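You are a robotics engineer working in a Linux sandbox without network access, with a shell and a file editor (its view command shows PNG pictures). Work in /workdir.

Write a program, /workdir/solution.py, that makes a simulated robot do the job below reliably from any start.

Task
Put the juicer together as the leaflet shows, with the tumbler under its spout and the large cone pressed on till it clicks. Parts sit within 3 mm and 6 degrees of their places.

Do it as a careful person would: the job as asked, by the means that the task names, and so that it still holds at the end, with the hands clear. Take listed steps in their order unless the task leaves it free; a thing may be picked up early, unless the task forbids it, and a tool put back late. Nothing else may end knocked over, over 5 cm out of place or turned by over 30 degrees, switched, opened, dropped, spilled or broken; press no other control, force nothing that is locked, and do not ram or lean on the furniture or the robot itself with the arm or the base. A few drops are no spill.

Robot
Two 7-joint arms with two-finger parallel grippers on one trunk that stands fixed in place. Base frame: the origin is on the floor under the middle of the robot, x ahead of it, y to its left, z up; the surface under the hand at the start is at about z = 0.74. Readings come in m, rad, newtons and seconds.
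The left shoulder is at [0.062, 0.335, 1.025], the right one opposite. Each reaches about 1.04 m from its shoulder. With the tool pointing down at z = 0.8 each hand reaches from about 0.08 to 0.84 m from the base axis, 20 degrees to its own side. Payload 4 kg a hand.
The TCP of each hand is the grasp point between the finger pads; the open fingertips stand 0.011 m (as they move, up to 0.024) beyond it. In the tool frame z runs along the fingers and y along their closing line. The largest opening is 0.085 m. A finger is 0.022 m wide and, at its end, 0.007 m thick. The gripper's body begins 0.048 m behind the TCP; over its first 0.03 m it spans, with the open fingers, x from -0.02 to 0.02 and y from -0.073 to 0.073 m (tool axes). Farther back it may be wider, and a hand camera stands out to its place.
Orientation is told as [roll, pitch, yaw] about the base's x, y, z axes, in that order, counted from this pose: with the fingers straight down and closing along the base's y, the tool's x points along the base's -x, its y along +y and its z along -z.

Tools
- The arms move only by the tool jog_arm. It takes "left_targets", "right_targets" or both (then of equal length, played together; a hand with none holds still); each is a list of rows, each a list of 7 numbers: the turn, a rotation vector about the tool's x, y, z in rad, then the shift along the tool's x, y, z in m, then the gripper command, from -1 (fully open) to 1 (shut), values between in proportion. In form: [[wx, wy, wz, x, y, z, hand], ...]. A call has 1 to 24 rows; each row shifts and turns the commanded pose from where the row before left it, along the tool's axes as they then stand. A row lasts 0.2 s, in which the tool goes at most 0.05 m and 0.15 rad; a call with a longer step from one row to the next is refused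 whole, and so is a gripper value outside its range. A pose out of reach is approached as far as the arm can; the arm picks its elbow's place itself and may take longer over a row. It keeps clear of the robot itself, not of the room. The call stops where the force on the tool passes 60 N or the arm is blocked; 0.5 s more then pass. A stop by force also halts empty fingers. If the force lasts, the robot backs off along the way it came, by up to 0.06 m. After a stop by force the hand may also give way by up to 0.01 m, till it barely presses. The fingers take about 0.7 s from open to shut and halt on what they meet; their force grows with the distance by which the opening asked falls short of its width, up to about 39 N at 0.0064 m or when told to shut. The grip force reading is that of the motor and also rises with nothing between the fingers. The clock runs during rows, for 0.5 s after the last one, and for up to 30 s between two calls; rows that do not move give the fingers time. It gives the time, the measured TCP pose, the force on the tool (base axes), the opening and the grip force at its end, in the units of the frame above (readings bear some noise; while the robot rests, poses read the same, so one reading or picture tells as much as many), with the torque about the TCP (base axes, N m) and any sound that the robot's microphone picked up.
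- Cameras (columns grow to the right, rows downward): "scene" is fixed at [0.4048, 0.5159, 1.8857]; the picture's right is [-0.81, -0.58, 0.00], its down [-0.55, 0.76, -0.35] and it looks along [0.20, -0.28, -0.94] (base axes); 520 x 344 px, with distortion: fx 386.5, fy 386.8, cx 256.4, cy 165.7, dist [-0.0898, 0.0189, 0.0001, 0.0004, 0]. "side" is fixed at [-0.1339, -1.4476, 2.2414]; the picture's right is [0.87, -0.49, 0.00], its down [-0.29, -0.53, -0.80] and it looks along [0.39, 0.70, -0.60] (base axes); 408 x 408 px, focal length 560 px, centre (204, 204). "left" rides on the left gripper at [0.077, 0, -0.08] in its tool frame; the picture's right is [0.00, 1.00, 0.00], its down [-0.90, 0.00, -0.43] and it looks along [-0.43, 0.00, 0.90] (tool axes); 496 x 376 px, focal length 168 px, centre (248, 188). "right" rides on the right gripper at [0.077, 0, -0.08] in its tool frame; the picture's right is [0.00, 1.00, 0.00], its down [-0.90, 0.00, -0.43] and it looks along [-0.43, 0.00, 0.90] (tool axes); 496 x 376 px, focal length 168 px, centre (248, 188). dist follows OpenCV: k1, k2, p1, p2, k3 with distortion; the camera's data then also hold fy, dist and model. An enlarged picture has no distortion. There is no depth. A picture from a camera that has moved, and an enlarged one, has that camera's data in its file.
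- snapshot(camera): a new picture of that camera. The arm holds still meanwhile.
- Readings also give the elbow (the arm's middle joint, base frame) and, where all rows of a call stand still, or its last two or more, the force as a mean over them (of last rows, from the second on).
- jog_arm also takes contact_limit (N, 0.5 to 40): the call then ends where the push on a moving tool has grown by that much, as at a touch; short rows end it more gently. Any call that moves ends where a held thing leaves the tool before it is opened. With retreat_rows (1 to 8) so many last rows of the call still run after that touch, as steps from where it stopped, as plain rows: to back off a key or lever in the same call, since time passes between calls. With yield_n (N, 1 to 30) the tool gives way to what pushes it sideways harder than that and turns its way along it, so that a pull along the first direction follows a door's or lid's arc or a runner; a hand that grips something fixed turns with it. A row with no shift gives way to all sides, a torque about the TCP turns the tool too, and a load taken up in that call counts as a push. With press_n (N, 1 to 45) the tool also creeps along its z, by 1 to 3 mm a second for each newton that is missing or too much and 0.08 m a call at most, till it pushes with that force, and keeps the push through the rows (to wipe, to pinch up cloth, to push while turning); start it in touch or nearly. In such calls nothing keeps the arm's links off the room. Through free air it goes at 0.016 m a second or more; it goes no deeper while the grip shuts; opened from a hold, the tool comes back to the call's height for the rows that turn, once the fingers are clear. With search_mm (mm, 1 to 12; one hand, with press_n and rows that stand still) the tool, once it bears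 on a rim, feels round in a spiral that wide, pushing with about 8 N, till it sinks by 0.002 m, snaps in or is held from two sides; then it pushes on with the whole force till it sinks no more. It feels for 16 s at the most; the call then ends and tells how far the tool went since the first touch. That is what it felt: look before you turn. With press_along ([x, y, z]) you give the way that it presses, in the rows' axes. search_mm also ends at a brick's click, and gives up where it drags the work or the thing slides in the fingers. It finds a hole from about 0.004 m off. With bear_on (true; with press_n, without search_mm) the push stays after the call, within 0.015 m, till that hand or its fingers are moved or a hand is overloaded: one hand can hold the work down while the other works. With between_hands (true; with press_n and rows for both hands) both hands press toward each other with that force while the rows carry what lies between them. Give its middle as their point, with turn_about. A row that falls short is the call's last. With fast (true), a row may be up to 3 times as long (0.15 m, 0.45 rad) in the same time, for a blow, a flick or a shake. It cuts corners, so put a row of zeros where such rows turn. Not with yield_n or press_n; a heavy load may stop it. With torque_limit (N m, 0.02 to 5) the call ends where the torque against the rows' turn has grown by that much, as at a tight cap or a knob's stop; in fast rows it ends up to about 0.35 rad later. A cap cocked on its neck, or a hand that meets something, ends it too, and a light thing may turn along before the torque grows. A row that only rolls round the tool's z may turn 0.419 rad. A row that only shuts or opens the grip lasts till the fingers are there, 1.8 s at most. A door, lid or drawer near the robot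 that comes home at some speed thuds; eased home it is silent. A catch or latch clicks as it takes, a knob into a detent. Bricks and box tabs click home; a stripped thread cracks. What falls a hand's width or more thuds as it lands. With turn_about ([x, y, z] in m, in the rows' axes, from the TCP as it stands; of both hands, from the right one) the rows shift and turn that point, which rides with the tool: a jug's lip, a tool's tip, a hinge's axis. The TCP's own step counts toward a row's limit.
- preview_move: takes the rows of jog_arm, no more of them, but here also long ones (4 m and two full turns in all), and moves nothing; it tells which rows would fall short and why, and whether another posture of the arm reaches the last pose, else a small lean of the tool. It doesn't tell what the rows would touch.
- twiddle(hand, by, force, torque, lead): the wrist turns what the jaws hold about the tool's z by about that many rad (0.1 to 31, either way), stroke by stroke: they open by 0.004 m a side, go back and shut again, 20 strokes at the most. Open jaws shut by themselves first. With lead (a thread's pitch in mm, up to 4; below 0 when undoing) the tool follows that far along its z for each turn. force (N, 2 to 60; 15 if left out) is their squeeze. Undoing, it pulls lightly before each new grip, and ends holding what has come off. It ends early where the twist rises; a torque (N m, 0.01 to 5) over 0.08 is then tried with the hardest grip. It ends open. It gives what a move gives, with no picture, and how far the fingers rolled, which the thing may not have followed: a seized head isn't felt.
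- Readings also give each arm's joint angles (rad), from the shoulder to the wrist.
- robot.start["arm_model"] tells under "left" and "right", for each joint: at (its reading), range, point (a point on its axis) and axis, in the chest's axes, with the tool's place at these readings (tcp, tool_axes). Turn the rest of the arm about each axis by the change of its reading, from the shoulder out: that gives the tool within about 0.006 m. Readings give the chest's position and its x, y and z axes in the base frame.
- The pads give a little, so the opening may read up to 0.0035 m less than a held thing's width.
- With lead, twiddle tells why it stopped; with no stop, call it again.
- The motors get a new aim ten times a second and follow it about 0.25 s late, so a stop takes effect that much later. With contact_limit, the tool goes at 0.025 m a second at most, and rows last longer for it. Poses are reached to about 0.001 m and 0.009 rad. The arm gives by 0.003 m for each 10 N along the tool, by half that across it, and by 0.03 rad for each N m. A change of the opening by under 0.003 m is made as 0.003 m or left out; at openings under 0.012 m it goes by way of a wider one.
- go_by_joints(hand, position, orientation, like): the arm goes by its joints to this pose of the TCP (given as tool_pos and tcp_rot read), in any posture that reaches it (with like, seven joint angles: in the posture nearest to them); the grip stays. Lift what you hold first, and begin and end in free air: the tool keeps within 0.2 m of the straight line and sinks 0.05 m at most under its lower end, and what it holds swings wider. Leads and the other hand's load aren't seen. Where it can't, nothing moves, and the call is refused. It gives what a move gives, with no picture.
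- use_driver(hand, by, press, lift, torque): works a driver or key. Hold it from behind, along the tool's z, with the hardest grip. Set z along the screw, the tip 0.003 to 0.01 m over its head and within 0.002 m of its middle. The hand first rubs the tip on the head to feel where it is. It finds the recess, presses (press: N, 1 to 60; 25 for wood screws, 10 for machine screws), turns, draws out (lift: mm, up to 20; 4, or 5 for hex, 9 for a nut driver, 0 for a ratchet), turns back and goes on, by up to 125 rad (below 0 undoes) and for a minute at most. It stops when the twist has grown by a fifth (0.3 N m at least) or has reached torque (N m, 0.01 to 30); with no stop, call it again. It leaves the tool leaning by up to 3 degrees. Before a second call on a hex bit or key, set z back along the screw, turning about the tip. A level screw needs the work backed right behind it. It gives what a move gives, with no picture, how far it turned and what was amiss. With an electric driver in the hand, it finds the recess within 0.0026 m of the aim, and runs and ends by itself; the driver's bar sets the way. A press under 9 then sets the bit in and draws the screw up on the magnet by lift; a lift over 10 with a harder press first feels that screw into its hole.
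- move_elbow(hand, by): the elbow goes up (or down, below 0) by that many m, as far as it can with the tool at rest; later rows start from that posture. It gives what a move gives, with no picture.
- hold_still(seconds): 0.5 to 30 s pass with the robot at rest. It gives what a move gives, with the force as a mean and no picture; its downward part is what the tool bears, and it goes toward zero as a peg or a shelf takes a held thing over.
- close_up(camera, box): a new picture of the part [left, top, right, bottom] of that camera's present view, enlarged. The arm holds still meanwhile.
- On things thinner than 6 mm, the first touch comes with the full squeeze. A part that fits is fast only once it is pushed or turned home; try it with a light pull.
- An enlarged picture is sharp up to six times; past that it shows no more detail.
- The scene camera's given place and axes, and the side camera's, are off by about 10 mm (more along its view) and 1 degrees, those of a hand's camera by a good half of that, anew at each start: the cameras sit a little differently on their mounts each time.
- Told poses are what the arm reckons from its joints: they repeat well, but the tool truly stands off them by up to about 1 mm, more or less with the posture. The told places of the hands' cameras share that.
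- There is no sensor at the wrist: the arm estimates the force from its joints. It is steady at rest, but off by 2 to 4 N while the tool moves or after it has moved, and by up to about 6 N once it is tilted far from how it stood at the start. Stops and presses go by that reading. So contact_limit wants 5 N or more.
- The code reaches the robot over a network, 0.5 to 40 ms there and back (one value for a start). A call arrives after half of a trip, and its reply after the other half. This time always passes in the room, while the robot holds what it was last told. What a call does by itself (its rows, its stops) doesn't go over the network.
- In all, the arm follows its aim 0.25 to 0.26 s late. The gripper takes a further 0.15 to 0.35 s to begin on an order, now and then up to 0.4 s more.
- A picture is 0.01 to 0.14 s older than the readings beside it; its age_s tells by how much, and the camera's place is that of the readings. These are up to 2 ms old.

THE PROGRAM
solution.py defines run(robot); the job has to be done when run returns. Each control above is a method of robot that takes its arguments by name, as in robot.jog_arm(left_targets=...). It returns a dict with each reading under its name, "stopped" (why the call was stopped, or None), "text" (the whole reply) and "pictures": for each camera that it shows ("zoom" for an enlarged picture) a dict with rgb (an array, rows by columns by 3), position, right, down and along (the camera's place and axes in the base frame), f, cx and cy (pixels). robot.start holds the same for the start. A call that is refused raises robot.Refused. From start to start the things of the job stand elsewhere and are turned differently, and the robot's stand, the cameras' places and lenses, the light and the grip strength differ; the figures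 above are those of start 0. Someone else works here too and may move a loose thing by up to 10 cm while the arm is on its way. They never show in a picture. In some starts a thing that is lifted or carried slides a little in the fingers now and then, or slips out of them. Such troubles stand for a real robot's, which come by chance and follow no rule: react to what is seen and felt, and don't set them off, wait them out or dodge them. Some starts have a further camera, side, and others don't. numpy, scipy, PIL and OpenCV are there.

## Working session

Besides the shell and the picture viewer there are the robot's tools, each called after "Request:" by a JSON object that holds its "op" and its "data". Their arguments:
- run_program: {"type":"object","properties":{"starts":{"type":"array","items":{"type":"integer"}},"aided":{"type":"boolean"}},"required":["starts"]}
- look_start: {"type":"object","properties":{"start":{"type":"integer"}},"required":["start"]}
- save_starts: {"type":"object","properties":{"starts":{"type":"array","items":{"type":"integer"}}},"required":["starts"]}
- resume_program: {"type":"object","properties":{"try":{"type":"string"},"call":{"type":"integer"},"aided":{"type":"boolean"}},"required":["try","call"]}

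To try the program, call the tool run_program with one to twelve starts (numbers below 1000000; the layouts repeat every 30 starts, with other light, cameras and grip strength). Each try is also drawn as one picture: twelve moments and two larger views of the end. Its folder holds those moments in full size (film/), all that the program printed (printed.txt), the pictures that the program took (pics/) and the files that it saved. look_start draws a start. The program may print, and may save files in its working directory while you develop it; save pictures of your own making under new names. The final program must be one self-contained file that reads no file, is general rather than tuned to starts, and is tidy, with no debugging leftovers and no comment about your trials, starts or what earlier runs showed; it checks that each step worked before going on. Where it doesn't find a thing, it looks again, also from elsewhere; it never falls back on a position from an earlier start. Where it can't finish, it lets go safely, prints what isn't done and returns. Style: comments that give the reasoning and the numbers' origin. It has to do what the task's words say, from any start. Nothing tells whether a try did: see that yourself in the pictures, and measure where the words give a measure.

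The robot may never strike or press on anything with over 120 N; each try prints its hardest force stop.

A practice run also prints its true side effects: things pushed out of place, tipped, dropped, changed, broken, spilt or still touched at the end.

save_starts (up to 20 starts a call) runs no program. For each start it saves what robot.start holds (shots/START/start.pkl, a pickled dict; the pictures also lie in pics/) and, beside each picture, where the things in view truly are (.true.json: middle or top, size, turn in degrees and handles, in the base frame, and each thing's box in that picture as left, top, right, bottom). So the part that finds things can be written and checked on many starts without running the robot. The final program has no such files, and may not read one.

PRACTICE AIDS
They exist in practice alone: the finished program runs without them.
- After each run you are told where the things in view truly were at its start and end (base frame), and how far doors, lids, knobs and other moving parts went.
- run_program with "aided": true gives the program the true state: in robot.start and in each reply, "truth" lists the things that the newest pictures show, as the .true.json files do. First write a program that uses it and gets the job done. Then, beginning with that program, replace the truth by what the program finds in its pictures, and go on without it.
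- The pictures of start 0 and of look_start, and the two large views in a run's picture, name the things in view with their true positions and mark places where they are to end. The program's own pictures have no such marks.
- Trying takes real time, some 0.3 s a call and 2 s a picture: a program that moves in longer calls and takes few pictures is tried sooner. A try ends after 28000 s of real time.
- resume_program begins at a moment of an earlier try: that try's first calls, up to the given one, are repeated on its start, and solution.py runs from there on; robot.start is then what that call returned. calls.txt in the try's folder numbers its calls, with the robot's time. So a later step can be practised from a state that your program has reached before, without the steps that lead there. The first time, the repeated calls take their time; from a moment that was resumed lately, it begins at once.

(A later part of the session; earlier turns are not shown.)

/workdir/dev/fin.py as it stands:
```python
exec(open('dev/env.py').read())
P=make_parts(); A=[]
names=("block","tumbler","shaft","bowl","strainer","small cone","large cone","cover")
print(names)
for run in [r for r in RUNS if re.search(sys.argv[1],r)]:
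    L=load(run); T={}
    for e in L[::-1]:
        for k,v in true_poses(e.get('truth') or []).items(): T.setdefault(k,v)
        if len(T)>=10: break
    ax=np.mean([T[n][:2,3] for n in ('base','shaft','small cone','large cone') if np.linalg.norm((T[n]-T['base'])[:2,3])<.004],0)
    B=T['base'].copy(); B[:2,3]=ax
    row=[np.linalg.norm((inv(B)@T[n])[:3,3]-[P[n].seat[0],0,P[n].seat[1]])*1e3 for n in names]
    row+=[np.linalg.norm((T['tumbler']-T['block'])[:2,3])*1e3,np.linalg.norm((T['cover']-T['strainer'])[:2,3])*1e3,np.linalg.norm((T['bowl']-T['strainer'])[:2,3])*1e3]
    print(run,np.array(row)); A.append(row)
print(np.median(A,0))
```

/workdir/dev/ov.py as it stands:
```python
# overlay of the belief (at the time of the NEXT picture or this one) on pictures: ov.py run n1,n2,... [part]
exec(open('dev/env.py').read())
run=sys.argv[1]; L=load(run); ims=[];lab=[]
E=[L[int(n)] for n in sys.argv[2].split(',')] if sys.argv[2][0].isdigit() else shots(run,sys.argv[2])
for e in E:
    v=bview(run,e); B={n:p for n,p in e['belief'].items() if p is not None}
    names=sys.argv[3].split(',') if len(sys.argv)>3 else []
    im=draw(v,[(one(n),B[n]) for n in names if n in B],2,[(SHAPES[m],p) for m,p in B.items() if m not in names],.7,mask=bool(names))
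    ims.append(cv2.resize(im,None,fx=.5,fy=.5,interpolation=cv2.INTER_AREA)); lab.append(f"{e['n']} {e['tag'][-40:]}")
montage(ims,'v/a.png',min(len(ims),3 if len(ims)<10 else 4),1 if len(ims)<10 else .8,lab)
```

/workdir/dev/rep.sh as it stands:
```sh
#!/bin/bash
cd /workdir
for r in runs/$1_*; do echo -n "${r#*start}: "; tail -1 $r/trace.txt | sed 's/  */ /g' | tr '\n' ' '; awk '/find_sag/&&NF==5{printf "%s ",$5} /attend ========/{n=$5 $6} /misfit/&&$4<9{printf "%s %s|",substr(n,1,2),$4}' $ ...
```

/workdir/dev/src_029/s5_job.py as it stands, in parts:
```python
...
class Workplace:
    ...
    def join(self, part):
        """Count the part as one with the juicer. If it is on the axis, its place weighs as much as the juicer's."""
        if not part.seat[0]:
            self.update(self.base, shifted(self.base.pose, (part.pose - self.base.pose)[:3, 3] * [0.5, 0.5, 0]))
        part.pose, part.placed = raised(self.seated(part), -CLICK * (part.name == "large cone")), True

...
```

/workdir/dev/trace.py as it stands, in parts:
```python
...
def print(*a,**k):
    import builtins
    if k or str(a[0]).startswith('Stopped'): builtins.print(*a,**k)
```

Request:
{"op": "run_program", "data": {"starts": [150,153,157,158,159,160,161,162,163,164,165,166], "aided": true}}

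```text
start 150: the program ran to its end; ended at 672 s after 394 calls; force stops 0; side effects: none; picture: runs/029_start150/film.png
truly, at the start (base frame, m): juicer base middle [0.512, 0.249, 0.8], turned -129.0 degrees; drip block middle [0.554, 0.512, 0.748], turned 106.0 degrees; amber tumbler middle [0.511, 0.037, 0.774], turned 72.0 degrees; drive shaft middle [0.703, -0.175, 0.777], turned -106.0 degrees; juice bowl middle [0.771, 0.332, 0.764], turned -113.0 degrees; pulp strainer middle [0.922, -0.063, 0.76], turned 162.0 degrees; small cone middle [0.734, 0.052, 0.764], turned -164.0 degrees; dust cover middle [0.761, 0.569, 0.78], turned 136.0 degrees; large cone middle [0.623, 0.053, 0.771], turned 48.0 degrees; shaft stand middle [0.703, -0.175, 0.749], turned -106.0 degrees
truly, at the end (base frame, m): juicer base middle [0.512, 0.249, 0.8], turned -129.0 degrees; drip block middle [0.454, 0.295, 0.762], turned -129.0 degrees; amber tumbler middle [0.454, 0.296, 0.804], turned 93.0 degrees; drive shaft middle [0.54, 0.226, 0.878], turned -69.0 degrees; juice bowl middle [0.528, 0.236, 0.869], turned -129.0 degrees; pulp strainer middle [0.54, 0.226, 0.89], turned -115.0 degrees; small cone middle [0.54, 0.226, 0.9], turned -129.0 degrees; dust cover middle [0.54, 0.226, 0.936], turned 112.0 degrees; large cone middle [0.54, 0.226, 0.907], turned 67.0 degrees

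start 153: the program ran to its end; ended at 965 s after 611 calls; force stops 0; side effects: none; picture: runs/029_start153/film.png
truly, at the start (base frame, m): juicer base middle [0.637, 0.071, 0.8], turned -84.0 degrees; drip block middle [0.412, 0.211, 0.748], turned -5.0 degrees; amber tumbler middle [0.522, 0.183, 0.774], turned -80.0 degrees; drive shaft middle [0.491, -0.056, 0.777], turned -85.0 degrees; juice bowl middle [0.686, 0.284, 0.764], turned -109.0 degrees; pulp strainer middle [0.802, -0.114, 0.76], turned -113.0 degrees; small cone middle [0.408, 0.315, 0.764], turned 86.0 degrees; dust cover middle [0.683, 0.463, 0.78], turned -92.0 degrees; large cone middle [0.645, -0.248, 0.771], turned 86.0 degrees; shaft stand middle [0.491, -0.056, 0.749], turned -85.0 degrees
truly, at the end (base frame, m): juicer base middle [0.637, 0.071, 0.8], turned -84.0 degrees; drip block middle [0.564, 0.063, 0.762], turned -83.0 degrees; amber tumbler middle [0.564, 0.063, 0.804], turned -89.0 degrees; drive shaft middle [0.673, 0.075, 0.878], turned -84.0 degrees; juice bowl middle [0.657, 0.074, 0.869], turned -84.0 degrees; pulp strainer middle [0.672, 0.076, 0.89], turned -90.0 degrees; small cone middle [0.673, 0.076, 0.9], turned 157.0 degrees; dust cover middle [0.672, 0.076, 0.936], turned -126.0 degrees; large cone middle [0.673, 0.076, 0.907], turned 96.0 degrees

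start 157: the program ran to its end; ended at 678 s after 441 calls; force stops 0; side effects: none; picture: runs/029_start157/film.png
truly, at the start (base frame, m): juicer base middle [0.635, 0.012, 0.8], turned -89.0 degrees; drip block middle [0.488, -0.141, 0.748], turned 83.0 degrees; amber tumbler middle [0.377, -0.208, 0.774], turned -152.0 degrees; drive shaft middle [0.537, -0.219, 0.777], turned -102.0 degrees; juice bowl middle [0.657, 0.223, 0.764], turned -98.0 degrees; pulp strainer middle [0.863, -0.103, 0.76], turned -83.0 degrees; small cone middle [0.79, 0.035, 0.764], turned -79.0 degrees; dust cover middle [0.616, 0.426, 0.78], turned -128.0 degrees; large cone middle [0.643, -0.292, 0.771], turned -40.0 degrees; shaft stand middle [0.537, -0.219, 0.749], turned -102.0 degrees
truly, at the end (base frame, m): juicer base middle [0.597, 0.012, 0.8], turned -88.0 degrees; drip block middle [0.523, 0.009, 0.762], turned 92.0 degrees; amber tumbler middle [0.523, 0.009, 0.804], turned -120.0 degrees; drive shaft middle [0.633, 0.013, 0.878], turned -89.0 degrees; juice bowl middle [0.618, 0.012, 0.869], turned -88.0 degrees; pulp strainer middle [0.633, 0.013, 0.89], turned -72.0 degrees; small cone middle [0.633, 0.012, 0.9], turned -88.0 degrees; dust cover middle [0.633, 0.012, 0.936], turned -157.0 degrees; large cone middle [0.633, 0.012, 0.907], turned 3.0 degrees; shaft stand middle [0.537, -0.218, 0.749], turned -102.0 degrees

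start 158: the program ran to its end; ended at 540 s after 362 calls; force stops 0; side effects: none; picture: runs/029_start158/film.png
truly, at the start (base frame, m): juicer base middle [0.683, 0.139, 0.8], turned -88.0 degrees; drip block middle [0.433, 0.408, 0.748], turned 3.0 degrees; amber tumbler middle [0.536, -0.212, 0.774], turned 105.0 degrees; drive shaft middle [0.587, -0.027, 0.777], turned -88.0 degrees; juice bowl middle [0.701, 0.325, 0.764], turned -111.0 degrees; pulp strainer middle [0.786, -0.123, 0.76], turned 57.0 degrees; small cone middle [0.452, 0.164, 0.764], turned -18.0 degrees; dust cover middle [0.686, 0.549, 0.78], turned 173.0 degrees; large cone middle [0.73, -0.334, 0.771], turned 122.0 degrees; shaft stand middle [0.587, -0.027, 0.749], turned -88.0 degrees
truly, at the end (base frame, m): juicer base middle [0.683, 0.139, 0.8], turned -88.0 degrees; drip block middle [0.609, 0.136, 0.762], turned -88.0 degrees; amber tumbler middle [0.609, 0.136, 0.804], turned 138.0 degrees; drive shaft middle [0.719, 0.141, 0.878], turned -89.0 degrees; juice bowl middle [0.703, 0.14, 0.869], turned -87.0 degrees; pulp strainer middle [0.718, 0.14, 0.89], turned 60.0 degrees; small cone middle [0.719, 0.14, 0.9], turned -89.0 degrees; dust cover middle [0.718, 0.139, 0.936], turned 145.0 degrees; large cone middle [0.719, 0.14, 0.907], turned -133.0 degrees

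start 159: the program ran to its end; ended at 701 s after 427 calls; force stops 0; side effects: none; picture: runs/029_start159/film.png
truly, at the start (base frame, m): juicer base middle [0.609, 0.11, 0.8], turned -92.0 degrees; drip block middle [0.47, 0.245, 0.748], turned -57.0 degrees; amber tumbler middle [0.784, 0.133, 0.774], turned 26.0 degrees; drive shaft middle [0.63, -0.077, 0.777], turned -85.0 degrees; juice bowl middle [0.694, 0.297, 0.764], turned -114.0 degrees; pulp strainer middle [0.773, -0.132, 0.76], turned -82.0 degrees; small cone middle [0.442, 0.388, 0.764], turned 31.0 degrees; dust cover middle [0.631, 0.538, 0.78], turned -178.0 degrees; large cone middle [0.459, -0.145, 0.771], turned -73.0 degrees; shaft stand middle [0.63, -0.077, 0.749], turned -85.0 degrees
truly, at the end (base frame, m): juicer base middle [0.609, 0.11, 0.8], turned -92.0 degrees; drip block middle [0.536, 0.112, 0.762], turned -91.0 degrees; amber tumbler middle [0.534, 0.112, 0.804], turned 50.0 degrees; drive shaft middle [0.645, 0.108, 0.878], turned -92.0 degrees; juice bowl middle [0.629, 0.11, 0.869], turned -92.0 degrees; pulp strainer middle [0.644, 0.109, 0.89], turned -53.0 degrees; small cone middle [0.645, 0.108, 0.9], turned 28.0 degrees; dust cover middle [0.644, 0.109, 0.936], turned 171.0 degrees; large cone middle [0.645, 0.108, 0.907], turned -47.0 degrees

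start 160: the program ran to its end; ended at 533 s after 361 calls; force stops 0; side effects: none; picture: runs/029_start160/film.png
truly, at the start (base frame, m): juicer base middle [0.64, 0.122, 0.8], turned -94.0 degrees; drip block middle [0.395, 0.303, 0.748], turned -81.0 degrees; amber tumbler middle [0.719, -0.303, 0.774], turned -108.0 degrees; drive shaft middle [0.409, 0.006, 0.777], turned -132.0 degrees; juice bowl middle [0.688, 0.324, 0.764], turned -111.0 degrees; pulp strainer middle [0.723, -0.124, 0.76], turned 29.0 degrees; small cone middle [0.427, 0.393, 0.764], turned 131.0 degrees; dust cover middle [0.687, 0.56, 0.78], turned -93.0 degrees; large cone middle [0.407, -0.18, 0.771], turned 158.0 degrees; shaft stand middle [0.409, 0.006, 0.749], turned -132.0 degrees
truly, at the end (base frame, m): juicer base middle [0.64, 0.122, 0.8], turned -94.0 degrees; drip block middle [0.566, 0.126, 0.762], turned -93.0 degrees; amber tumbler middle [0.566, 0.127, 0.804], turned -72.0 degrees; drive shaft middle [0.676, 0.119, 0.878], turned -94.0 degrees; juice bowl middle [0.659, 0.12, 0.869], turned -93.0 degrees; pulp strainer middle [0.675, 0.12, 0.89], turned 39.0 degrees; small cone middle [0.676, 0.119, 0.9], turned -153.0 degrees; dust cover middle [0.676, 0.119, 0.936], turned -127.0 degrees; large cone middle [0.676, 0.119, 0.907], turned -168.0 degrees

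start 161: the program ran to its end; ended at 570 s after 374 calls; force stops 0; side effects: none; picture: runs/029_start161/film.png
truly, at the start (base frame, m): juicer base middle [0.648, 0.09, 0.8], turned -89.0 degrees; drip block middle [0.466, 0.177, 0.748], turned 118.0 degrees; amber tumbler middle [0.365, 0.07, 0.774], turned -140.0 degrees; drive shaft middle [0.521, -0.15, 0.777], turned -110.0 degrees; juice bowl middle [0.7, 0.278, 0.764], turned -111.0 degrees; pulp strainer middle [0.7, -0.108, 0.76], turned -98.0 degrees; small cone middle [0.428, 0.371, 0.764], turned -82.0 degrees; dust cover middle [0.623, 0.561, 0.78], turned -73.0 degrees; large cone middle [0.486, -0.242, 0.771], turned -174.0 degrees; shaft stand middle [0.521, -0.15, 0.749], turned -110.0 degrees
truly, at the end (base frame, m): juicer base middle [0.648, 0.09, 0.8], turned -89.0 degrees; drip block middle [0.574, 0.089, 0.762], turned 91.0 degrees; amber tumbler middle [0.573, 0.089, 0.804], turned -121.0 degrees; drive shaft middle [0.684, 0.091, 0.878], turned -89.0 degrees; juice bowl middle [0.667, 0.091, 0.869], turned -90.0 degrees; pulp strainer middle [0.683, 0.091, 0.89], turned -82.0 degrees; small cone middle [0.684, 0.091, 0.9], turned 151.0 degrees; dust cover middle [0.682, 0.09, 0.936], turned -114.0 degrees; large cone middle [0.684, 0.091, 0.907], turned -134.0 degrees

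start 162: the program ran to its end; ended at 655 s after 412 calls; force stops 0; side effects: none; picture: runs/029_start162/film.png
truly, at the start (base frame, m): juicer base middle [0.469, 0.124, 0.8], turned -109.0 degrees; drip block middle [0.622, 0.391, 0.748], turned 121.0 degrees; amber tumbler middle [0.571, -0.111, 0.774], turned -89.0 degrees; drive shaft middle [0.563, -0.305, 0.777], turned -84.0 degrees; juice bowl middle [0.726, 0.172, 0.764], turned -118.0 degrees; pulp strainer middle [0.721, -0.292, 0.76], turned 145.0 degrees; small cone middle [0.533, 0.365, 0.764], turned -89.0 degrees; dust cover middle [0.766, 0.399, 0.78], turned -81.0 degrees; large cone middle [0.408, -0.348, 0.771], turned -154.0 degrees; shaft stand middle [0.563, -0.305, 0.749], turned -84.0 degrees
truly, at the end (base frame, m): juicer base middle [0.469, 0.124, 0.8], turned -109.0 degrees; drip block middle [0.4, 0.148, 0.762], turned 71.0 degrees; amber tumbler middle [0.398, 0.148, 0.804], turned -63.0 degrees; drive shaft middle [0.503, 0.112, 0.878], turned -49.0 degrees; juice bowl middle [0.489, 0.118, 0.869], turned -109.0 degrees; pulp strainer middle [0.503, 0.112, 0.89], turned -173.0 degrees; small cone middle [0.503, 0.112, 0.9], turned -109.0 degrees; dust cover middle [0.503, 0.113, 0.936], turned -115.0 degrees; large cone middle [0.503, 0.112, 0.907], turned -34.0 degrees; shaft stand middle [0.563, -0.305, 0.749], turned -84.0 degrees

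start 163: the program ran to its end; ended at 691 s after 407 calls; force stops 0; side effects: none; picture: runs/029_start163/film.png
truly, at the start (base frame, m): juicer base middle [0.623, -0.068, 0.8], turned -94.0 degrees; drip block middle [0.463, 0.247, 0.748], turned -83.0 degrees; amber tumbler middle [0.449, 0.02, 0.774], turned -10.0 degrees; drive shaft middle [0.527, -0.245, 0.777], turned -109.0 degrees; juice bowl middle [0.689, 0.124, 0.764], turned -113.0 degrees; pulp strainer middle [0.696, -0.294, 0.76], turned 50.0 degrees; small cone middle [0.552, 0.177, 0.764], turned -6.0 degrees; dust cover middle [0.73, 0.343, 0.78], turned -70.0 degrees; large cone middle [0.497, -0.405, 0.771], turned 33.0 degrees; shaft stand middle [0.527, -0.245, 0.749], turned -109.0 degrees
truly, at the end (base frame, m): juicer base middle [0.623, -0.068, 0.8], turned -94.0 degrees; drip block middle [0.549, -0.062, 0.762], turned 86.0 degrees; amber tumbler middle [0.549, -0.063, 0.804], turned -14.0 degrees; drive shaft middle [0.659, -0.071, 0.878], turned -94.0 degrees; juice bowl middle [0.643, -0.07, 0.869], turned -93.0 degrees; pulp strainer middle [0.659, -0.07, 0.89], turned 76.0 degrees; small cone middle [0.66, -0.071, 0.9], turned -31.0 degrees; dust cover middle [0.658, -0.07, 0.936], turned -89.0 degrees; large cone middle [0.66, -0.071, 0.907], turned 11.0 degrees; shaft stand middle [0.527, -0.244, 0.749], turned -109.0 degrees

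start 164: the program ran to its end; ended at 517 s after 350 calls; force stops 0; side effects: none; picture: runs/029_start164/film.png
truly, at the start (base frame, m): juicer base middle [0.672, 0.149, 0.8], turned -86.0 degrees; drip block middle [0.497, 0.304, 0.748], turned 48.0 degrees; amber tumbler middle [0.725, -0.22, 0.774], turned 167.0 degrees; drive shaft middle [0.473, -0.028, 0.777], turned -84.0 degrees; juice bowl middle [0.696, 0.358, 0.764], turned -112.0 degrees; pulp strainer middle [0.807, -0.062, 0.76], turned 180.0 degrees; small cone middle [0.533, 0.45, 0.764], turned 32.0 degrees; dust cover middle [0.664, 0.573, 0.78], turned 117.0 degrees; large cone middle [0.64, -0.014, 0.771], turned 146.0 degrees; shaft stand middle [0.473, -0.028, 0.749], turned -84.0 degrees
truly, at the end (base frame, m): juicer base middle [0.672, 0.149, 0.8], turned -86.0 degrees; drip block middle [0.598, 0.143, 0.762], turned -86.0 degrees; amber tumbler middle [0.598, 0.144, 0.804], turned -159.0 degrees; drive shaft middle [0.708, 0.151, 0.878], turned -87.0 degrees; juice bowl middle [0.691, 0.151, 0.869], turned -85.0 degrees; pulp strainer middle [0.707, 0.152, 0.89], turned -146.0 degrees; small cone middle [0.708, 0.151, 0.9], turned 94.0 degrees; dust cover middle [0.708, 0.151, 0.936], turned 76.0 degrees; large cone middle [0.708, 0.151, 0.907], turned 169.0 degrees

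start 165: the program ran to its end; ended at 665 s after 394 calls; force stops 0; side effects: none; picture: runs/029_start165/film.png
truly, at the start (base frame, m): juicer base middle [0.642, 0.135, 0.8], turned -92.0 degrees; drip block middle [0.449, 0.097, 0.748], turned 153.0 degrees; amber tumbler middle [0.722, -0.265, 0.774], turned -81.0 degrees; drive shaft middle [0.607, -0.14, 0.777], turned -84.0 degrees; juice bowl middle [0.708, 0.33, 0.764], turned -119.0 degrees; pulp strainer middle [0.783, -0.076, 0.76], turned 5.0 degrees; small cone middle [0.551, 0.279, 0.764], turned -123.0 degrees; dust cover middle [0.733, 0.553, 0.78], turned 71.0 degrees; large cone middle [0.485, -0.03, 0.771], turned 119.0 degrees; shaft stand middle [0.607, -0.14, 0.749], turned -84.0 degrees
truly, at the end (base frame, m): juicer base middle [0.642, 0.135, 0.8], turned -92.0 degrees; drip block middle [0.568, 0.136, 0.762], turned -91.0 degrees; amber tumbler middle [0.569, 0.137, 0.804], turned -38.0 degrees; drive shaft middle [0.679, 0.134, 0.878], turned -91.0 degrees; juice bowl middle [0.662, 0.134, 0.869], turned -91.0 degrees; pulp strainer middle [0.678, 0.133, 0.89], turned 18.0 degrees; small cone middle [0.679, 0.134, 0.9], turned -150.0 degrees; dust cover middle [0.678, 0.133, 0.936], turned 40.0 degrees; large cone middle [0.679, 0.134, 0.907], turned 149.0 degrees

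start 166: the program ran to its end; ended at 818 s after 482 calls; force stops 0; side effects: none; picture: runs/029_start166/film.png
truly, at the start (base frame, m): juicer base middle [0.616, 0.01, 0.8], turned -88.0 degrees; drip block middle [0.413, 0.311, 0.748], turned -166.0 degrees; amber tumbler middle [0.478, 0.164, 0.774], turned 94.0 degrees; drive shaft middle [0.396, -0.174, 0.777], turned -113.0 degrees; juice bowl middle [0.682, 0.189, 0.764], turned -113.0 degrees; pulp strainer middle [0.737, -0.183, 0.76], turned 103.0 degrees; small cone middle [0.459, -0.024, 0.764], turned 179.0 degrees; dust cover middle [0.686, 0.424, 0.78], turned -158.0 degrees; large cone middle [0.583, -0.171, 0.771], turned 159.0 degrees; shaft stand middle [0.396, -0.174, 0.749], turned -113.0 degrees
truly, at the end (base frame, m): juicer base middle [0.616, 0.01, 0.8], turned -88.0 degrees; drip block middle [0.543, 0.008, 0.762], turned 92.0 degrees; amber tumbler middle [0.543, 0.007, 0.804], turned 80.0 degrees; drive shaft middle [0.653, 0.011, 0.878], turned -88.0 degrees; juice bowl middle [0.637, 0.01, 0.869], turned -88.0 degrees; pulp strainer middle [0.652, 0.01, 0.89], turned 128.0 degrees; small cone middle [0.653, 0.011, 0.9], turned 152.0 degrees; dust cover middle [0.653, 0.011, 0.936], turned 162.0 degrees; large cone middle [0.653, 0.011, 0.907], turned 168.0 degrees
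```

```bash
cd /workdir; dev/rep.sh 029; python dev/fin.py '^029'
```

```text
150:  394 672.4 END OK 0.8 real 1550 cpu 120 0.3 -0.1 bl 0.32|tu 0.48|sh 0.17|bo 0.10|st 0.24|sm 0.28|la 0.08|co 0.08|tu 0.02|
153:  611 964.7 END OK 1.5 real 2230 cpu 157 -0.4 -2.1 bl 0.20|tu 0.69|tu 0.42|sh 0.10|bo 0.14|st 0.12|sm 0.10|la 0.05|co 0.63|co 0.31|tu 0.31|
 247 400.7 STOP stopped in row 3 (left hand): it sank and bears again, or is held from two sides; the commande
 252 409.3 STOP stopped in row 3 (left hand): it sank and bears again, or is held from two sides; the commande
 260 424.7 STOP stopped in row 3 (left hand): it sank and bears again, or is held from two sides; the commande
 276 466.9 STOP stopped in row 3 (left hand): it sank and bears again, or is held from two sides; the commande
 278 468.4 TROUBLE in work_in it does not go down
 448 718.7 TROUBLE in seat it slipped out of the fingers
157:  441 677.8 END OK 1.3 real 1604 cpu 136 -0.2 0.0 bl 0.17|tu 0.11|sh 0.11|bo 0.15|st 0.07|sm 0.16|la 0.18|co 0.72|co 0.23|tu 0.12|
 291 466.6 TROUBLE in seat it slipped out of the fingers
158:  362 540.0 END OK 1.6 real 1396 cpu 107 -0.1 -1.0 bl 0.30|tu 0.32|sh 0.14|bo 0.12|st 0.05|sm 0.22|la 0.06|co 0.52|tu 0.22|
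159:  427 700.9 END OK 1.2 real 1635 cpu 126 -0.5 -1.3 bl 0.25|tu 0.11|sh 0.09|bo 0.13|st 0.07|sm 0.18|la 0.06|co 0.45|tu 0.26|
 367 601.5 TROUBLE in seat it slipped out of the fingers
160:  361 532.8 END OK 1.2 real 1387 cpu 104 -0.2 0.7 bl 0.18|tu 0.10|sh 0.17|bo 0.13|st 0.18|sm 0.31|la 0.19|co 0.13|tu 0.31|
161:  374 570.1 END OK 2.1 real 1467 cpu 101 -0.5 -1.0 bl 0.08|tu 0.40|sh 0.09|bo 0.18|st 0.15|sm 0.07|la 0.11|co 0.49|tu 0.22|
 205 332.4 STOP stopped in row 3 (left hand): it sank and bears again, or is held from two sides; the commande
162:  412 654.8 END OK 1.2 real 1589 cpu 114 -0.3 0.7 bl 0.08|tu 0.22|sh 0.02|bo 0.13|st 0.10|sm 0.12|la 0.20|co 0.10|tu 0.07|
163:  407 690.7 END OK 1.2 real 1598 cpu 152 -0.1 0.3 bl 0.47|tu 0.18|sh 0.09|bo 0.25|st 0.08|sm 0.15|la 0.14|co 0.47|tu 0.13|
 57 133.8 TROUBLE in seat it slipped out of the fingers
 196 350.4 TROUBLE in seat it slipped out of the fingers
164:  350 517.3 END OK 1.3 real 1321 cpu 104 0.3 0.5 bl 0.26|tu 0.22|sh 0.06|bo 0.17|st 0.18|sm 0.10|la 0.16|co 0.22|tu 0.31|
165:  394 665.3 END OK 1.6 real 1619 cpu 139 0.5 0.1 bl 0.16|tu 0.17|sh 0.06|bo 0.15|st 0.13|sm 0.05|la 0.03|co 0.28|tu 0.20|
166:  482 818.5 END OK 1.3 real 1942 cpu 162 -0.0 0.2 bl 0.25|tu 0.18|sh 0.04|bo 0.13|st 0.12|sm 0.26|la 0.14|co 1.09|co 0.73|co 0.10|tu 0.11|
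 160 257.6 TROUBLE in take it is not between the fingers
('block', 'tumbler', 'shaft', 'bowl', 'strainer', 'small cone', 'large cone', 'cover')
029_start150 [0.6 0.9 0.1 0.5 0.1 0.1 2.0 0.1 1.0 0.0 0.4]
029_start153 [1.0 1.0 0.4 0.2 1.1 0.6 2.1 1.1 0.0 0.0 1.0]
029_start157 [0.3 0.3 0.4 1.0 0.4 0.6 2.1 0.6 0.0 1.0 1.1]
029_start158 [0.5 0.5 0.7 0.5 1.0 0.3 2.0 1.6 0.0 1.0 1.3]
029_start159 [0.9 1.1 0.2 1.3 1.3 0.2 2.0 1.3 2.0 0.0 1.1]
029_start160 [0.8 0.3 0.1 1.0 1.3 0.1 2.0 0.1 1.0 1.4 0.8]
029_start161 [0.0 1.0 0.1 1.0 1.0 0.1 2.0 2.2 1.0 1.4 0.0]
029_start162 [1.0 1.0 0.1 1.3 0.1 0.1 2.0 0.9 2.0 1.0 1.4]
029_start163 [1.4 0.8 0.5 0.5 1.0 0.5 2.1 1.7 1.0 1.0 0.8]
029_start164 [0.5 0.6 0.1 1.6 1.3 0.1 2.0 0.1 1.0 1.4 0.4]
029_start165 [2.0 0.8 0.3 0.8 1.2 0.3 2.0 1.2 1.4 0.0 0.7]
029_start166 [0.8 0.3 0.3 0.6 1.3 0.3 2.0 0.3 1.0 1.4 1.1]
[0.8 0.8 0.2 0.9 1.1 0.2 2.0 1.0 1.0 1.0 0.9]
```

```bash
cd /workdir && awk '$1>=160 && $1<=345' runs/029_start153/trace.txt | sed 's/  */ /g' | cut -c1-140; echo; awk '/======== cover/{f=1} f' runs/029_start166/trace.txt | sed 's/  */ /g' | cut -c1-140 | grep -E "check_hold|work_in|lower|misfit"; awk '$1>=148 && $1<=175' runs/029_start166/trace.txt | sed 's/  */ /g' | cut -c1-140
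```

```text
 161 279.7 fit measure1 shaft 0.77 tilt 0.0/0 err [-0.7 1.2 0.0] yaw -0.6 moved [-0.2 0.4 0.0]
 168 284.9 fit measure1 shaft 0.80 tilt 0.0/0 err [-1.1 1.4 0.0] yaw -0.6 moved [-0.4 0.2 0.0]
 169 286.4 take gap 12.0
 171 288.3 fit check_hold1 shaft 0.70 tilt 0.1/0 err [-0.7 0.9 -0.2] yaw -0.6 moved [ 0.4 -0.2 0.0]
 171 288.3 seat 
 173 293.3 fit check_hold1 shaft 0.74 tilt 0.1/0 err [-0.7 0.9 0.1] yaw 0.4 moved [ 0.0 -0.0 0.0]
 174 293.3 fit sight_juicer1 base 0.63 tilt 0.0/0 err [-0.2 1.0 0.0] yaw 0.4 moved [-0.5 -0.0 0.0]
 174 293.3 work_in TRUE rel [ -1.2 -0.1 135.0] yaw 0 tilt 0
 177 299.1 lower 0.0 F [-2.4 -0.4 2.8] 
 177 299.1 work_in [-0.5 0.5 0.0]
 182 304.5 examine shaft
 184 306.7 fit sight_juicer1 base 0.75 tilt 0.0/0 err [-0.1 1.5 0.0] yaw 0.4 moved [0.1 0.5 0.0]
 185 306.7 fit confirm1 shaft 0.76 tilt 0.0/0 err [-0.8 1.0 0.0] yaw 0.4 moved [-0.4 0.0 0.0]
 185 306.7 misfit 0.10 TRUE rel [ -0.2 -0.2 105.0] yaw 0 tilt 0
 185 306.7 attend ======== bowl
 185 306.7 examine bowl
 187 310.8 fit confirm1 bowl 0.66 tilt 0.0/0 err [-1.6 -0.1 0.0] yaw 0.0 moved [-1.3 -1.4 0.0]
 191 321.6 fit confirm2 bowl 0.80 tilt 0.0/0 err [-1.3 0.8 0.0] yaw 0.2 moved [-0.9 -0.4 0.0]
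 191 321.6 misfit 29.32 
 191 321.6 examine base
 194 333.6 fit confirm1 base 0.72 tilt 0.0/0 err [1.0 1.2 0.0] yaw 0.3 moved [ 1.3 -0.1 0.0]
 194 333.6 take left lean 10/10
 197 338.5 fit measure1 bowl 0.62 tilt 0.0/0 err [-1.0 0.6 0.0] yaw 0.2 moved [ 0.3 -0.2 0.0]
 204 343.6 fit measure1 bowl 0.61 tilt 0.0/0 err [-1.0 1.0 0.0] yaw 0.2 moved [0.0 0.4 0.0]
 205 345.7 take gap 31.5
 207 346.6 fit check_hold1 bowl 0.77 tilt 0.1/0 err [-0.9 0.6 1.6] yaw -0.1 moved [ 0.1 -0.2 1.4]
 207 346.6 seat 
 209 352.2 fit check_hold1 bowl 0.72 tilt 0.3/0 err [0.4 0.9 1.3] yaw 0.3 moved [-0.0 0.1 0.0]
 210 352.2 work_in TRUE rel [ -2.2 -0.7 184.0] yaw 0 tilt 0
 215 361.4 lower 16.7 F [-2.5 1.6 3.4] 
 216 361.4 fit check_hold1 bowl 0.72 tilt 0.3/0 err [-0.9 0.6 1.6] yaw 0.3 moved [ 0.1 -0.0 0.0]
 222 367.5 lower 11.5 F [-1.4 0.5 1.2] 
 223 367.5 fit check_hold1 bowl 0.70 tilt 0.3/0 err [-0.2 0.4 1.4] yaw 0.1 moved [ 0.0 -0.1 0.0]
 229 373.8 lower 7.1 F [-2.4 0.1 2.4] 
 230 373.8 fit check_hold1 bowl 0.75 tilt 5.7/5 err [-0.2 -1.3 1.3] yaw 7.1 moved [-1.4 0.8 -0.0]
 236 379.9 lower 12.3 F [-3.0 0.6 2.1] 
 237 379.9 fit check_hold1 bowl 0.71 tilt 0.4/0 err [-0.4 -1.5 1.4] yaw 7.3 moved [ 0.0 -0.0 0.0]
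 240 383.8 lower 11.6 F [-2.1 1.5 0.6] 
 241 383.8 fit check_hold1 bowl 0.69 tilt 0.1/1 err [-0.9 -1.6 0.7] yaw 7.2 moved [ 0.2 -0.2 -0.0]
 247 400.7 STOP stopped in row 3 (left hand): it sank and bears again, or is held from two sides; the commanded pose is now th
 247 400.7 lower 6.7 F [-4.2 1.5 4.0] searched
 248 400.7 fit check_hold1 bowl 0.73 tilt 5.4/5 err [ 0.0 -1.1 1.4] yaw 7.5 moved [-1.0 0.4 0.4]
 252 409.3 STOP stopped in row 3 (left hand): it sank and bears again, or is held from two sides; the commanded pose is now th
 252 409.3 lower 6.6 F [-3.2 -0.3 1.9] searched
 253 409.3 fit check_hold1 bowl 0.75 tilt 5.4/5 err [-0.3 -1.1 1.1] yaw 7.2 moved [-0.9 0.3 0.3]
 260 424.7 STOP stopped in row 3 (left hand): it sank and bears again, or is held from two sides; the commanded pose is now th
 260 424.7 lower 6.2 F [-2.7 1.3 1.2] searched
 261 424.7 fit check_hold1 bowl 0.70 tilt 2.6/5 err [-0.7 -1.3 -0.1] yaw 7.3 moved [ 0.2 -0.1 0.0]
 268 448.6 lower 6.2 F [-3.0 1.2 10.2] searched
 269 448.6 fit check_hold1 bowl 0.68 tilt 1.8/5 err [-0.2 -1.3 -0.4] yaw 7.6 moved [ 0.1 -0.0 0.0]
 276 466.9 STOP stopped in row 3 (left hand): it sank and bears again, or is held from two sides; the commanded pose is now th
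 276 466.9 lower 6.5 F [-3.0 -0.3 1.1] searched
 277 466.9 fit check_hold1 bowl 0.69 tilt 2.6/5 err [-0.7 -1.6 0.2] yaw 7.8 moved [-0.1 0.0 0.0]
 278 468.4 TROUBLE in work_in it does not go down
 279 468.4 set_down 
 281 474.2 fit check_hold1 bowl 0.78 tilt 0.2/3 err [-2.4 0.2 0.5] yaw 7.2 moved [-0.0 0.0 0.0]
 283 477.7 lower 3.4 F [-1.9 0.1 1.8] 
 287 482.9 examine base
 289 486.0 fit confirm1 base 0.74 tilt 0.0/0 err [-0.5 0.7 0.0] yaw 0.2 moved [-1.6 -0.6 0.0]
 289 486.0 examine bowl
 291 489.7 fit confirm1 bowl 0.66 tilt 0.0/0 err [-0.4 0.6 -0.0] yaw -2.5 moved [0.2 0.6 0.0]
 294 499.9 fit confirm2 bowl 0.82 tilt 0.0/0 err [-0.4 0.5 -0.0] yaw -0.3 moved [0.8 0.7 0.0]
 294 499.9 misfit 33.39 
 294 499.9 examine base
 297 512.4 fit confirm1 base 0.74 tilt 0.0/0 err [0.4 1.1 0.0] yaw 0.3 moved [0.9 0.4 0.0]
 297 512.4 take left lean 10/10
 300 518.7 fit measure1 bowl 0.61 tilt 0.0/0 err [-0.6 0.1 0.0] yaw -0.3 moved [-0.2 -0.4 0.0]
 307 523.8 fit measure1 bowl 0.67 tilt 0.0/0 err [0.2 0.2 0.0] yaw -0.3 moved [0.8 0.1 0.0]
 308 525.7 take gap 32.9
 310 526.6 fit check_hold1 bowl 0.87 tilt 0.3/0 err [-0.4 0.8 1.8] yaw -0.4 moved [-0.0 0.4 1.5]
 310 526.6 seat 
 312 532.6 fit check_hold1 bowl 0.71 tilt 0.2/0 err [-0.1 0.9 1.9] yaw 0.2 moved [0.0 0.0 0.0]
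 313 532.6 work_in TRUE rel [ 0.9 -0.0 185.0] yaw 0 tilt 0
 317 541.0 lower 15.6 F [-2.0 0.0 1.6] 
 318 541.0 fit check_hold1 bowl 0.74 tilt 0.2/0 err [-0.7 0.5 1.6] yaw 0.2 moved [ 0.1 -0.1 0.0]
 324 547.5 lower 7.8 F [-1.1 1.9 2.3] 
 325 547.5 fit check_hold1 bowl 0.76 tilt 6.4/6 err [-0.1 0.3 1.1] yaw -0.2 moved [-1.3 0.9 0.1]
 330 553.3 lower 7.0 F [-3.4 2.0 4.8] 
 331 553.3 fit check_hold1 bowl 0.74 tilt 5.8/6 err [0.2 1.0 1.2] yaw 0.2 moved [-0.9 0.8 0.1]
 337 561.3 lower 7.7 F [-1.4 0.8 3.5] 
 338 561.3 fit check_hold1 bowl 0.66 tilt 0.4/6 err [-1.8 1.5 -0.3] yaw 0.1 moved [ 0.1 -0.2 -0.0]
 344 567.4 lower 7.3 F [-2.3 0.4 2.1] 
 345 567.4 fit check_hold1 bowl 0.69 tilt 0.3/6 err [-1.7 1.5 0.3] yaw -0.5 moved [ 0.1 -0.0 0.0]

 338 536.0 misfit 141.14 
 354 552.0 fit check_hold1 cover 0.77 tilt 0.0/0 err [ 0.8 -1.0 0.6] moved [0.1 0.1 0.0]
 357 560.1 fit check_hold1 cover 0.67 tilt 5.5/2 err [-0.0 0.3 -3.4] moved [5.2 0.1 1.8]
 359 561.6 fit check_hold1 cover 0.67 tilt 0.3/4 err [-0.1 -0.5 -3.7] moved [ 0.0 -0.2 0.0]
 360 561.6 work_in TRUE rel [ -2.0 1.3 210.0] yaw -112 tilt 4
 366 587.6 lower -3.0 F [-1.9 4.6 7.5] searched
 366 587.6 work_in [ 2.1 -2.4 -3.0]
 380 601.4 misfit 1.09 TRUE rel [ -0.9 4.3 156.0] yaw -111 tilt 0
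 438 755.9 misfit 0.73 TRUE rel [ 1.0 1.2 156.0] yaw -109 tilt 0
 456 785.5 fit check_hold1 cover 0.67 tilt 0.6/0 err [ 0.2 0.7 -0.2] moved [-0.1 -0.3 0.0]
 458 787.1 fit check_hold1 cover 0.68 tilt 0.1/1 err [0.3 1.0 0.1] moved [-0.0 -0.0 0.0]
 459 787.1 work_in TRUE rel [ -0.0 0.3 213.0] yaw -113 tilt 1
 464 796.2 lower -1.8 F [ 0.0 -0.3 1.3] 
 464 796.2 work_in [-0.6 -0.2 -1.8]
 477 808.5 misfit 0.10 TRUE rel [ -1.0 0.3 156.0] yaw -110 tilt 0
 480 813.6 misfit 0.11 TRUE rel [109.1 0.5 30.0] yaw 168 tilt 0
 148 243.5 fit confirm1 bowl 0.82 tilt 0.0/0 err [ 0.3 -1.0 0.0] yaw -0.2 moved [-0.8 -0.4 0.0]
 148 243.5 misfit 25.32 
 148 243.5 examine base
 150 247.0 fit confirm1 base 0.77 tilt 0.0/0 err [-0.2 -0.8 -0.0] yaw -0.1 moved [-0.1 0.1 0.0]
 150 247.0 take left lean 10/10
 153 251.6 fit measure1 bowl 0.84 tilt 0.0/0 err [ 0.1 -1.2 0.0] yaw -0.2 moved [-0.2 -0.2 0.0]
 160 257.6 fit measure1 bowl 0.05 tilt 0.0/0 err [ 49.7 -127.6 0.0] yaw 37.8 moved [-0.4 -3.5 0.0]
 160 257.6 TROUBLE in take it is not between the fingers
 163 261.4 examine base
 165 263.5 fit confirm1 base 0.78 tilt 0.0/0 err [-0.3 -1.0 0.0] yaw -0.2 moved [-0.0 -0.3 0.0]
 165 263.5 examine bowl
 167 266.6 fit confirm1 bowl 0.08 tilt 0.0/0 err [ 63.6 -119.9 0.0] yaw -45.9 moved [-5.9 -4.8 0.0]
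 170 277.5 fit confirm2 bowl 0.07 tilt 0.0/0 err [ 81.3 -110.8 0.0] yaw -44.3 moved [12.3 4.3 0.0]
 170 277.5 look_round [680.7 188.4 740.0] 0.2
```

```bash
cd /workdir && python - <<'EOF'
import glob,re
n=0
for f in sorted(glob.glob('runs/0[12]*/trace.txt')):
    if f<'runs/014': continue
    cur=None; seq=[]
    for l in open(f):
        m=re.search(r'attend ======== (.*)',l)
        if m: cur=m[1].strip()
        if cur!='bowl': continue
        m=re.search(r'lower ([-\d.]+) F .*?\] ?(searched)?',l)
        if m: seq.append(m[1]+('s' if m[2] else ''))
        m=re.search(r'work_in TRUE rel \[(.*)\] yaw (\S+)',l)
        if m: seq.append('<'+','.join(m[1].split()[:2])+' y'+m[2]+'>')
        m=re.search(r'check_hold1 bowl .* yaw (\S+)',l)
        if m and abs(float(m[1]))>1.2: seq.append('Y'+m[1])
    n+=1
    if len(seq)>2: print(f[5:-10],' '.join(seq)[:260])
print(n)
EOF
python dev/ov.py 029_start153 207,209,210,216,230,237 bowl
```

```text
017_start1 0.1 <-2.0,-1.4 y0> -0.1
018_start0 Y6.3 Y6.1 <1.4,-0.6 y-6> 4.9s <0.2,0.7 y0> -0.2
018_start12 Y-6.4 Y-6.2 <0.1,1.0 y6> 4.5s Y4.1 Y3.9 <0.1,0.6 y-4> 1.7s
019_start17 <-0.6,-0.8 y-1> 6.4 <-1.1,0.1 y-1> 0.2
021_start35 Y7.2 <-0.0,-0.5 y-6> 12.8 5.3 <0.4,-0.3 y0> -0.3
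022_start61 0.1 <-0.0,0.7 y0> -0.5
022_start74 <0.1,2.4 y0> 11.0 5.3 <0.1,1.1 y1> 10.5 4.8 <1.0,0.3 y0> 15.0 5.4
023_start65 Y-7.8 Y-7.4 <-0.2,-0.6 y7> 6.0 Y-7.6 9.8 Y-7.4 9.7 Y-7.4 9.4 Y-7.8 9.9 Y-7.2 4.6s Y-7.5 4.6s Y-7.2 9.9s Y-7.5 9.1s Y-8.0 8.0s Y-8.1 Y-7.3 -0.1 <1.3,0.1 y-1> -0.2
023_start74 <-1.0,0.5 y0> 10.2 5.3 Y-3.6 -0.4
024_start62 Y-7.1 <0.9,-0.6 y7> 5.0 Y-7.8 4.9 Y-7.1 5.3 Y-7.9 4.8 Y-7.2 8.4 Y-8.0 4.7s Y-7.9 8.4s Y-7.7 8.1s Y-7.8 5.5s Y-7.3 7.6s Y-7.2 Y-7.4 1.4 <-1.0,-1.1 y1> -0.0
024_start70 Y15.1 Y15.1 <0.7,0.8 y-15> 12.5 Y15.6 5.3 Y15.8 5.4 Y17.9 4.9 Y19.6 <-1.1,0.5 y0> -0.1
024_start91 0.4 <-1.0,-0.6 y1> 0.3
025_start94 <-0.0,0.2 y-1> 11.1 0.1
026_start106 <0.0,1.0 y-1> 9.9 0.0
026_start108 Y5.9 <2.1,0.3 y-7> 6.0 Y7.8 4.6 Y7.3 8.0 Y7.7 4.8 Y7.6 <0.0,0.6 y-1> 0.1
026_start120 <0.0,-0.7 y0> 6.7 -0.4
026_start121 0.0 <1.0,-0.7 y0> -0.3
026_start123 <-0.1,0.1 y0> 10.0 -0.3
026_start125 <-1.2,0.8 y1> 2.4 <-1.6,-1.5 y2> 16.9 Y7.6 17.1 Y8.4 17.1 Y8.5 6.9 Y7.7 17.4 Y7.7 7.1s Y7.8 2.0s Y6.8 Y7.0 <0.3,-0.6 y-6> 10.9 Y7.6 8.1 Y7.4 16.5 Y7.2 11.7 Y7.2 10.5 Y7.3 7.0s Y7.0 1.9s
028_start151 0.4 <0.0,-0.6 y1> -0.5
028_start156 <1.0,0.7 y1> 5.4 5.1 0.4
029_start153 <-2.2,-0.7 y0> 16.7 11.5 7.1 Y7.1 12.3 Y7.3 11.6 Y7.2 6.7s Y7.5 6.6s Y7.2 6.2s Y7.3 6.2s Y7.6 6.5s Y7.8 Y7.2 3.4 <0.9,-0.0 y0> 15.6 7.8 7.0 7.7 7.3 1.2
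029_start161 Y8.8 <0.1,-0.1 y-9> 5.0 Y8.0 5.0 Y7.3 4.7 Y6.9 8.9 Y7.3 4.8 Y7.2 0.5s
029_start162 <0.1,-0.5 y0> 10.3 5.1 4.8 4.4 4.5 -0.6
146
```

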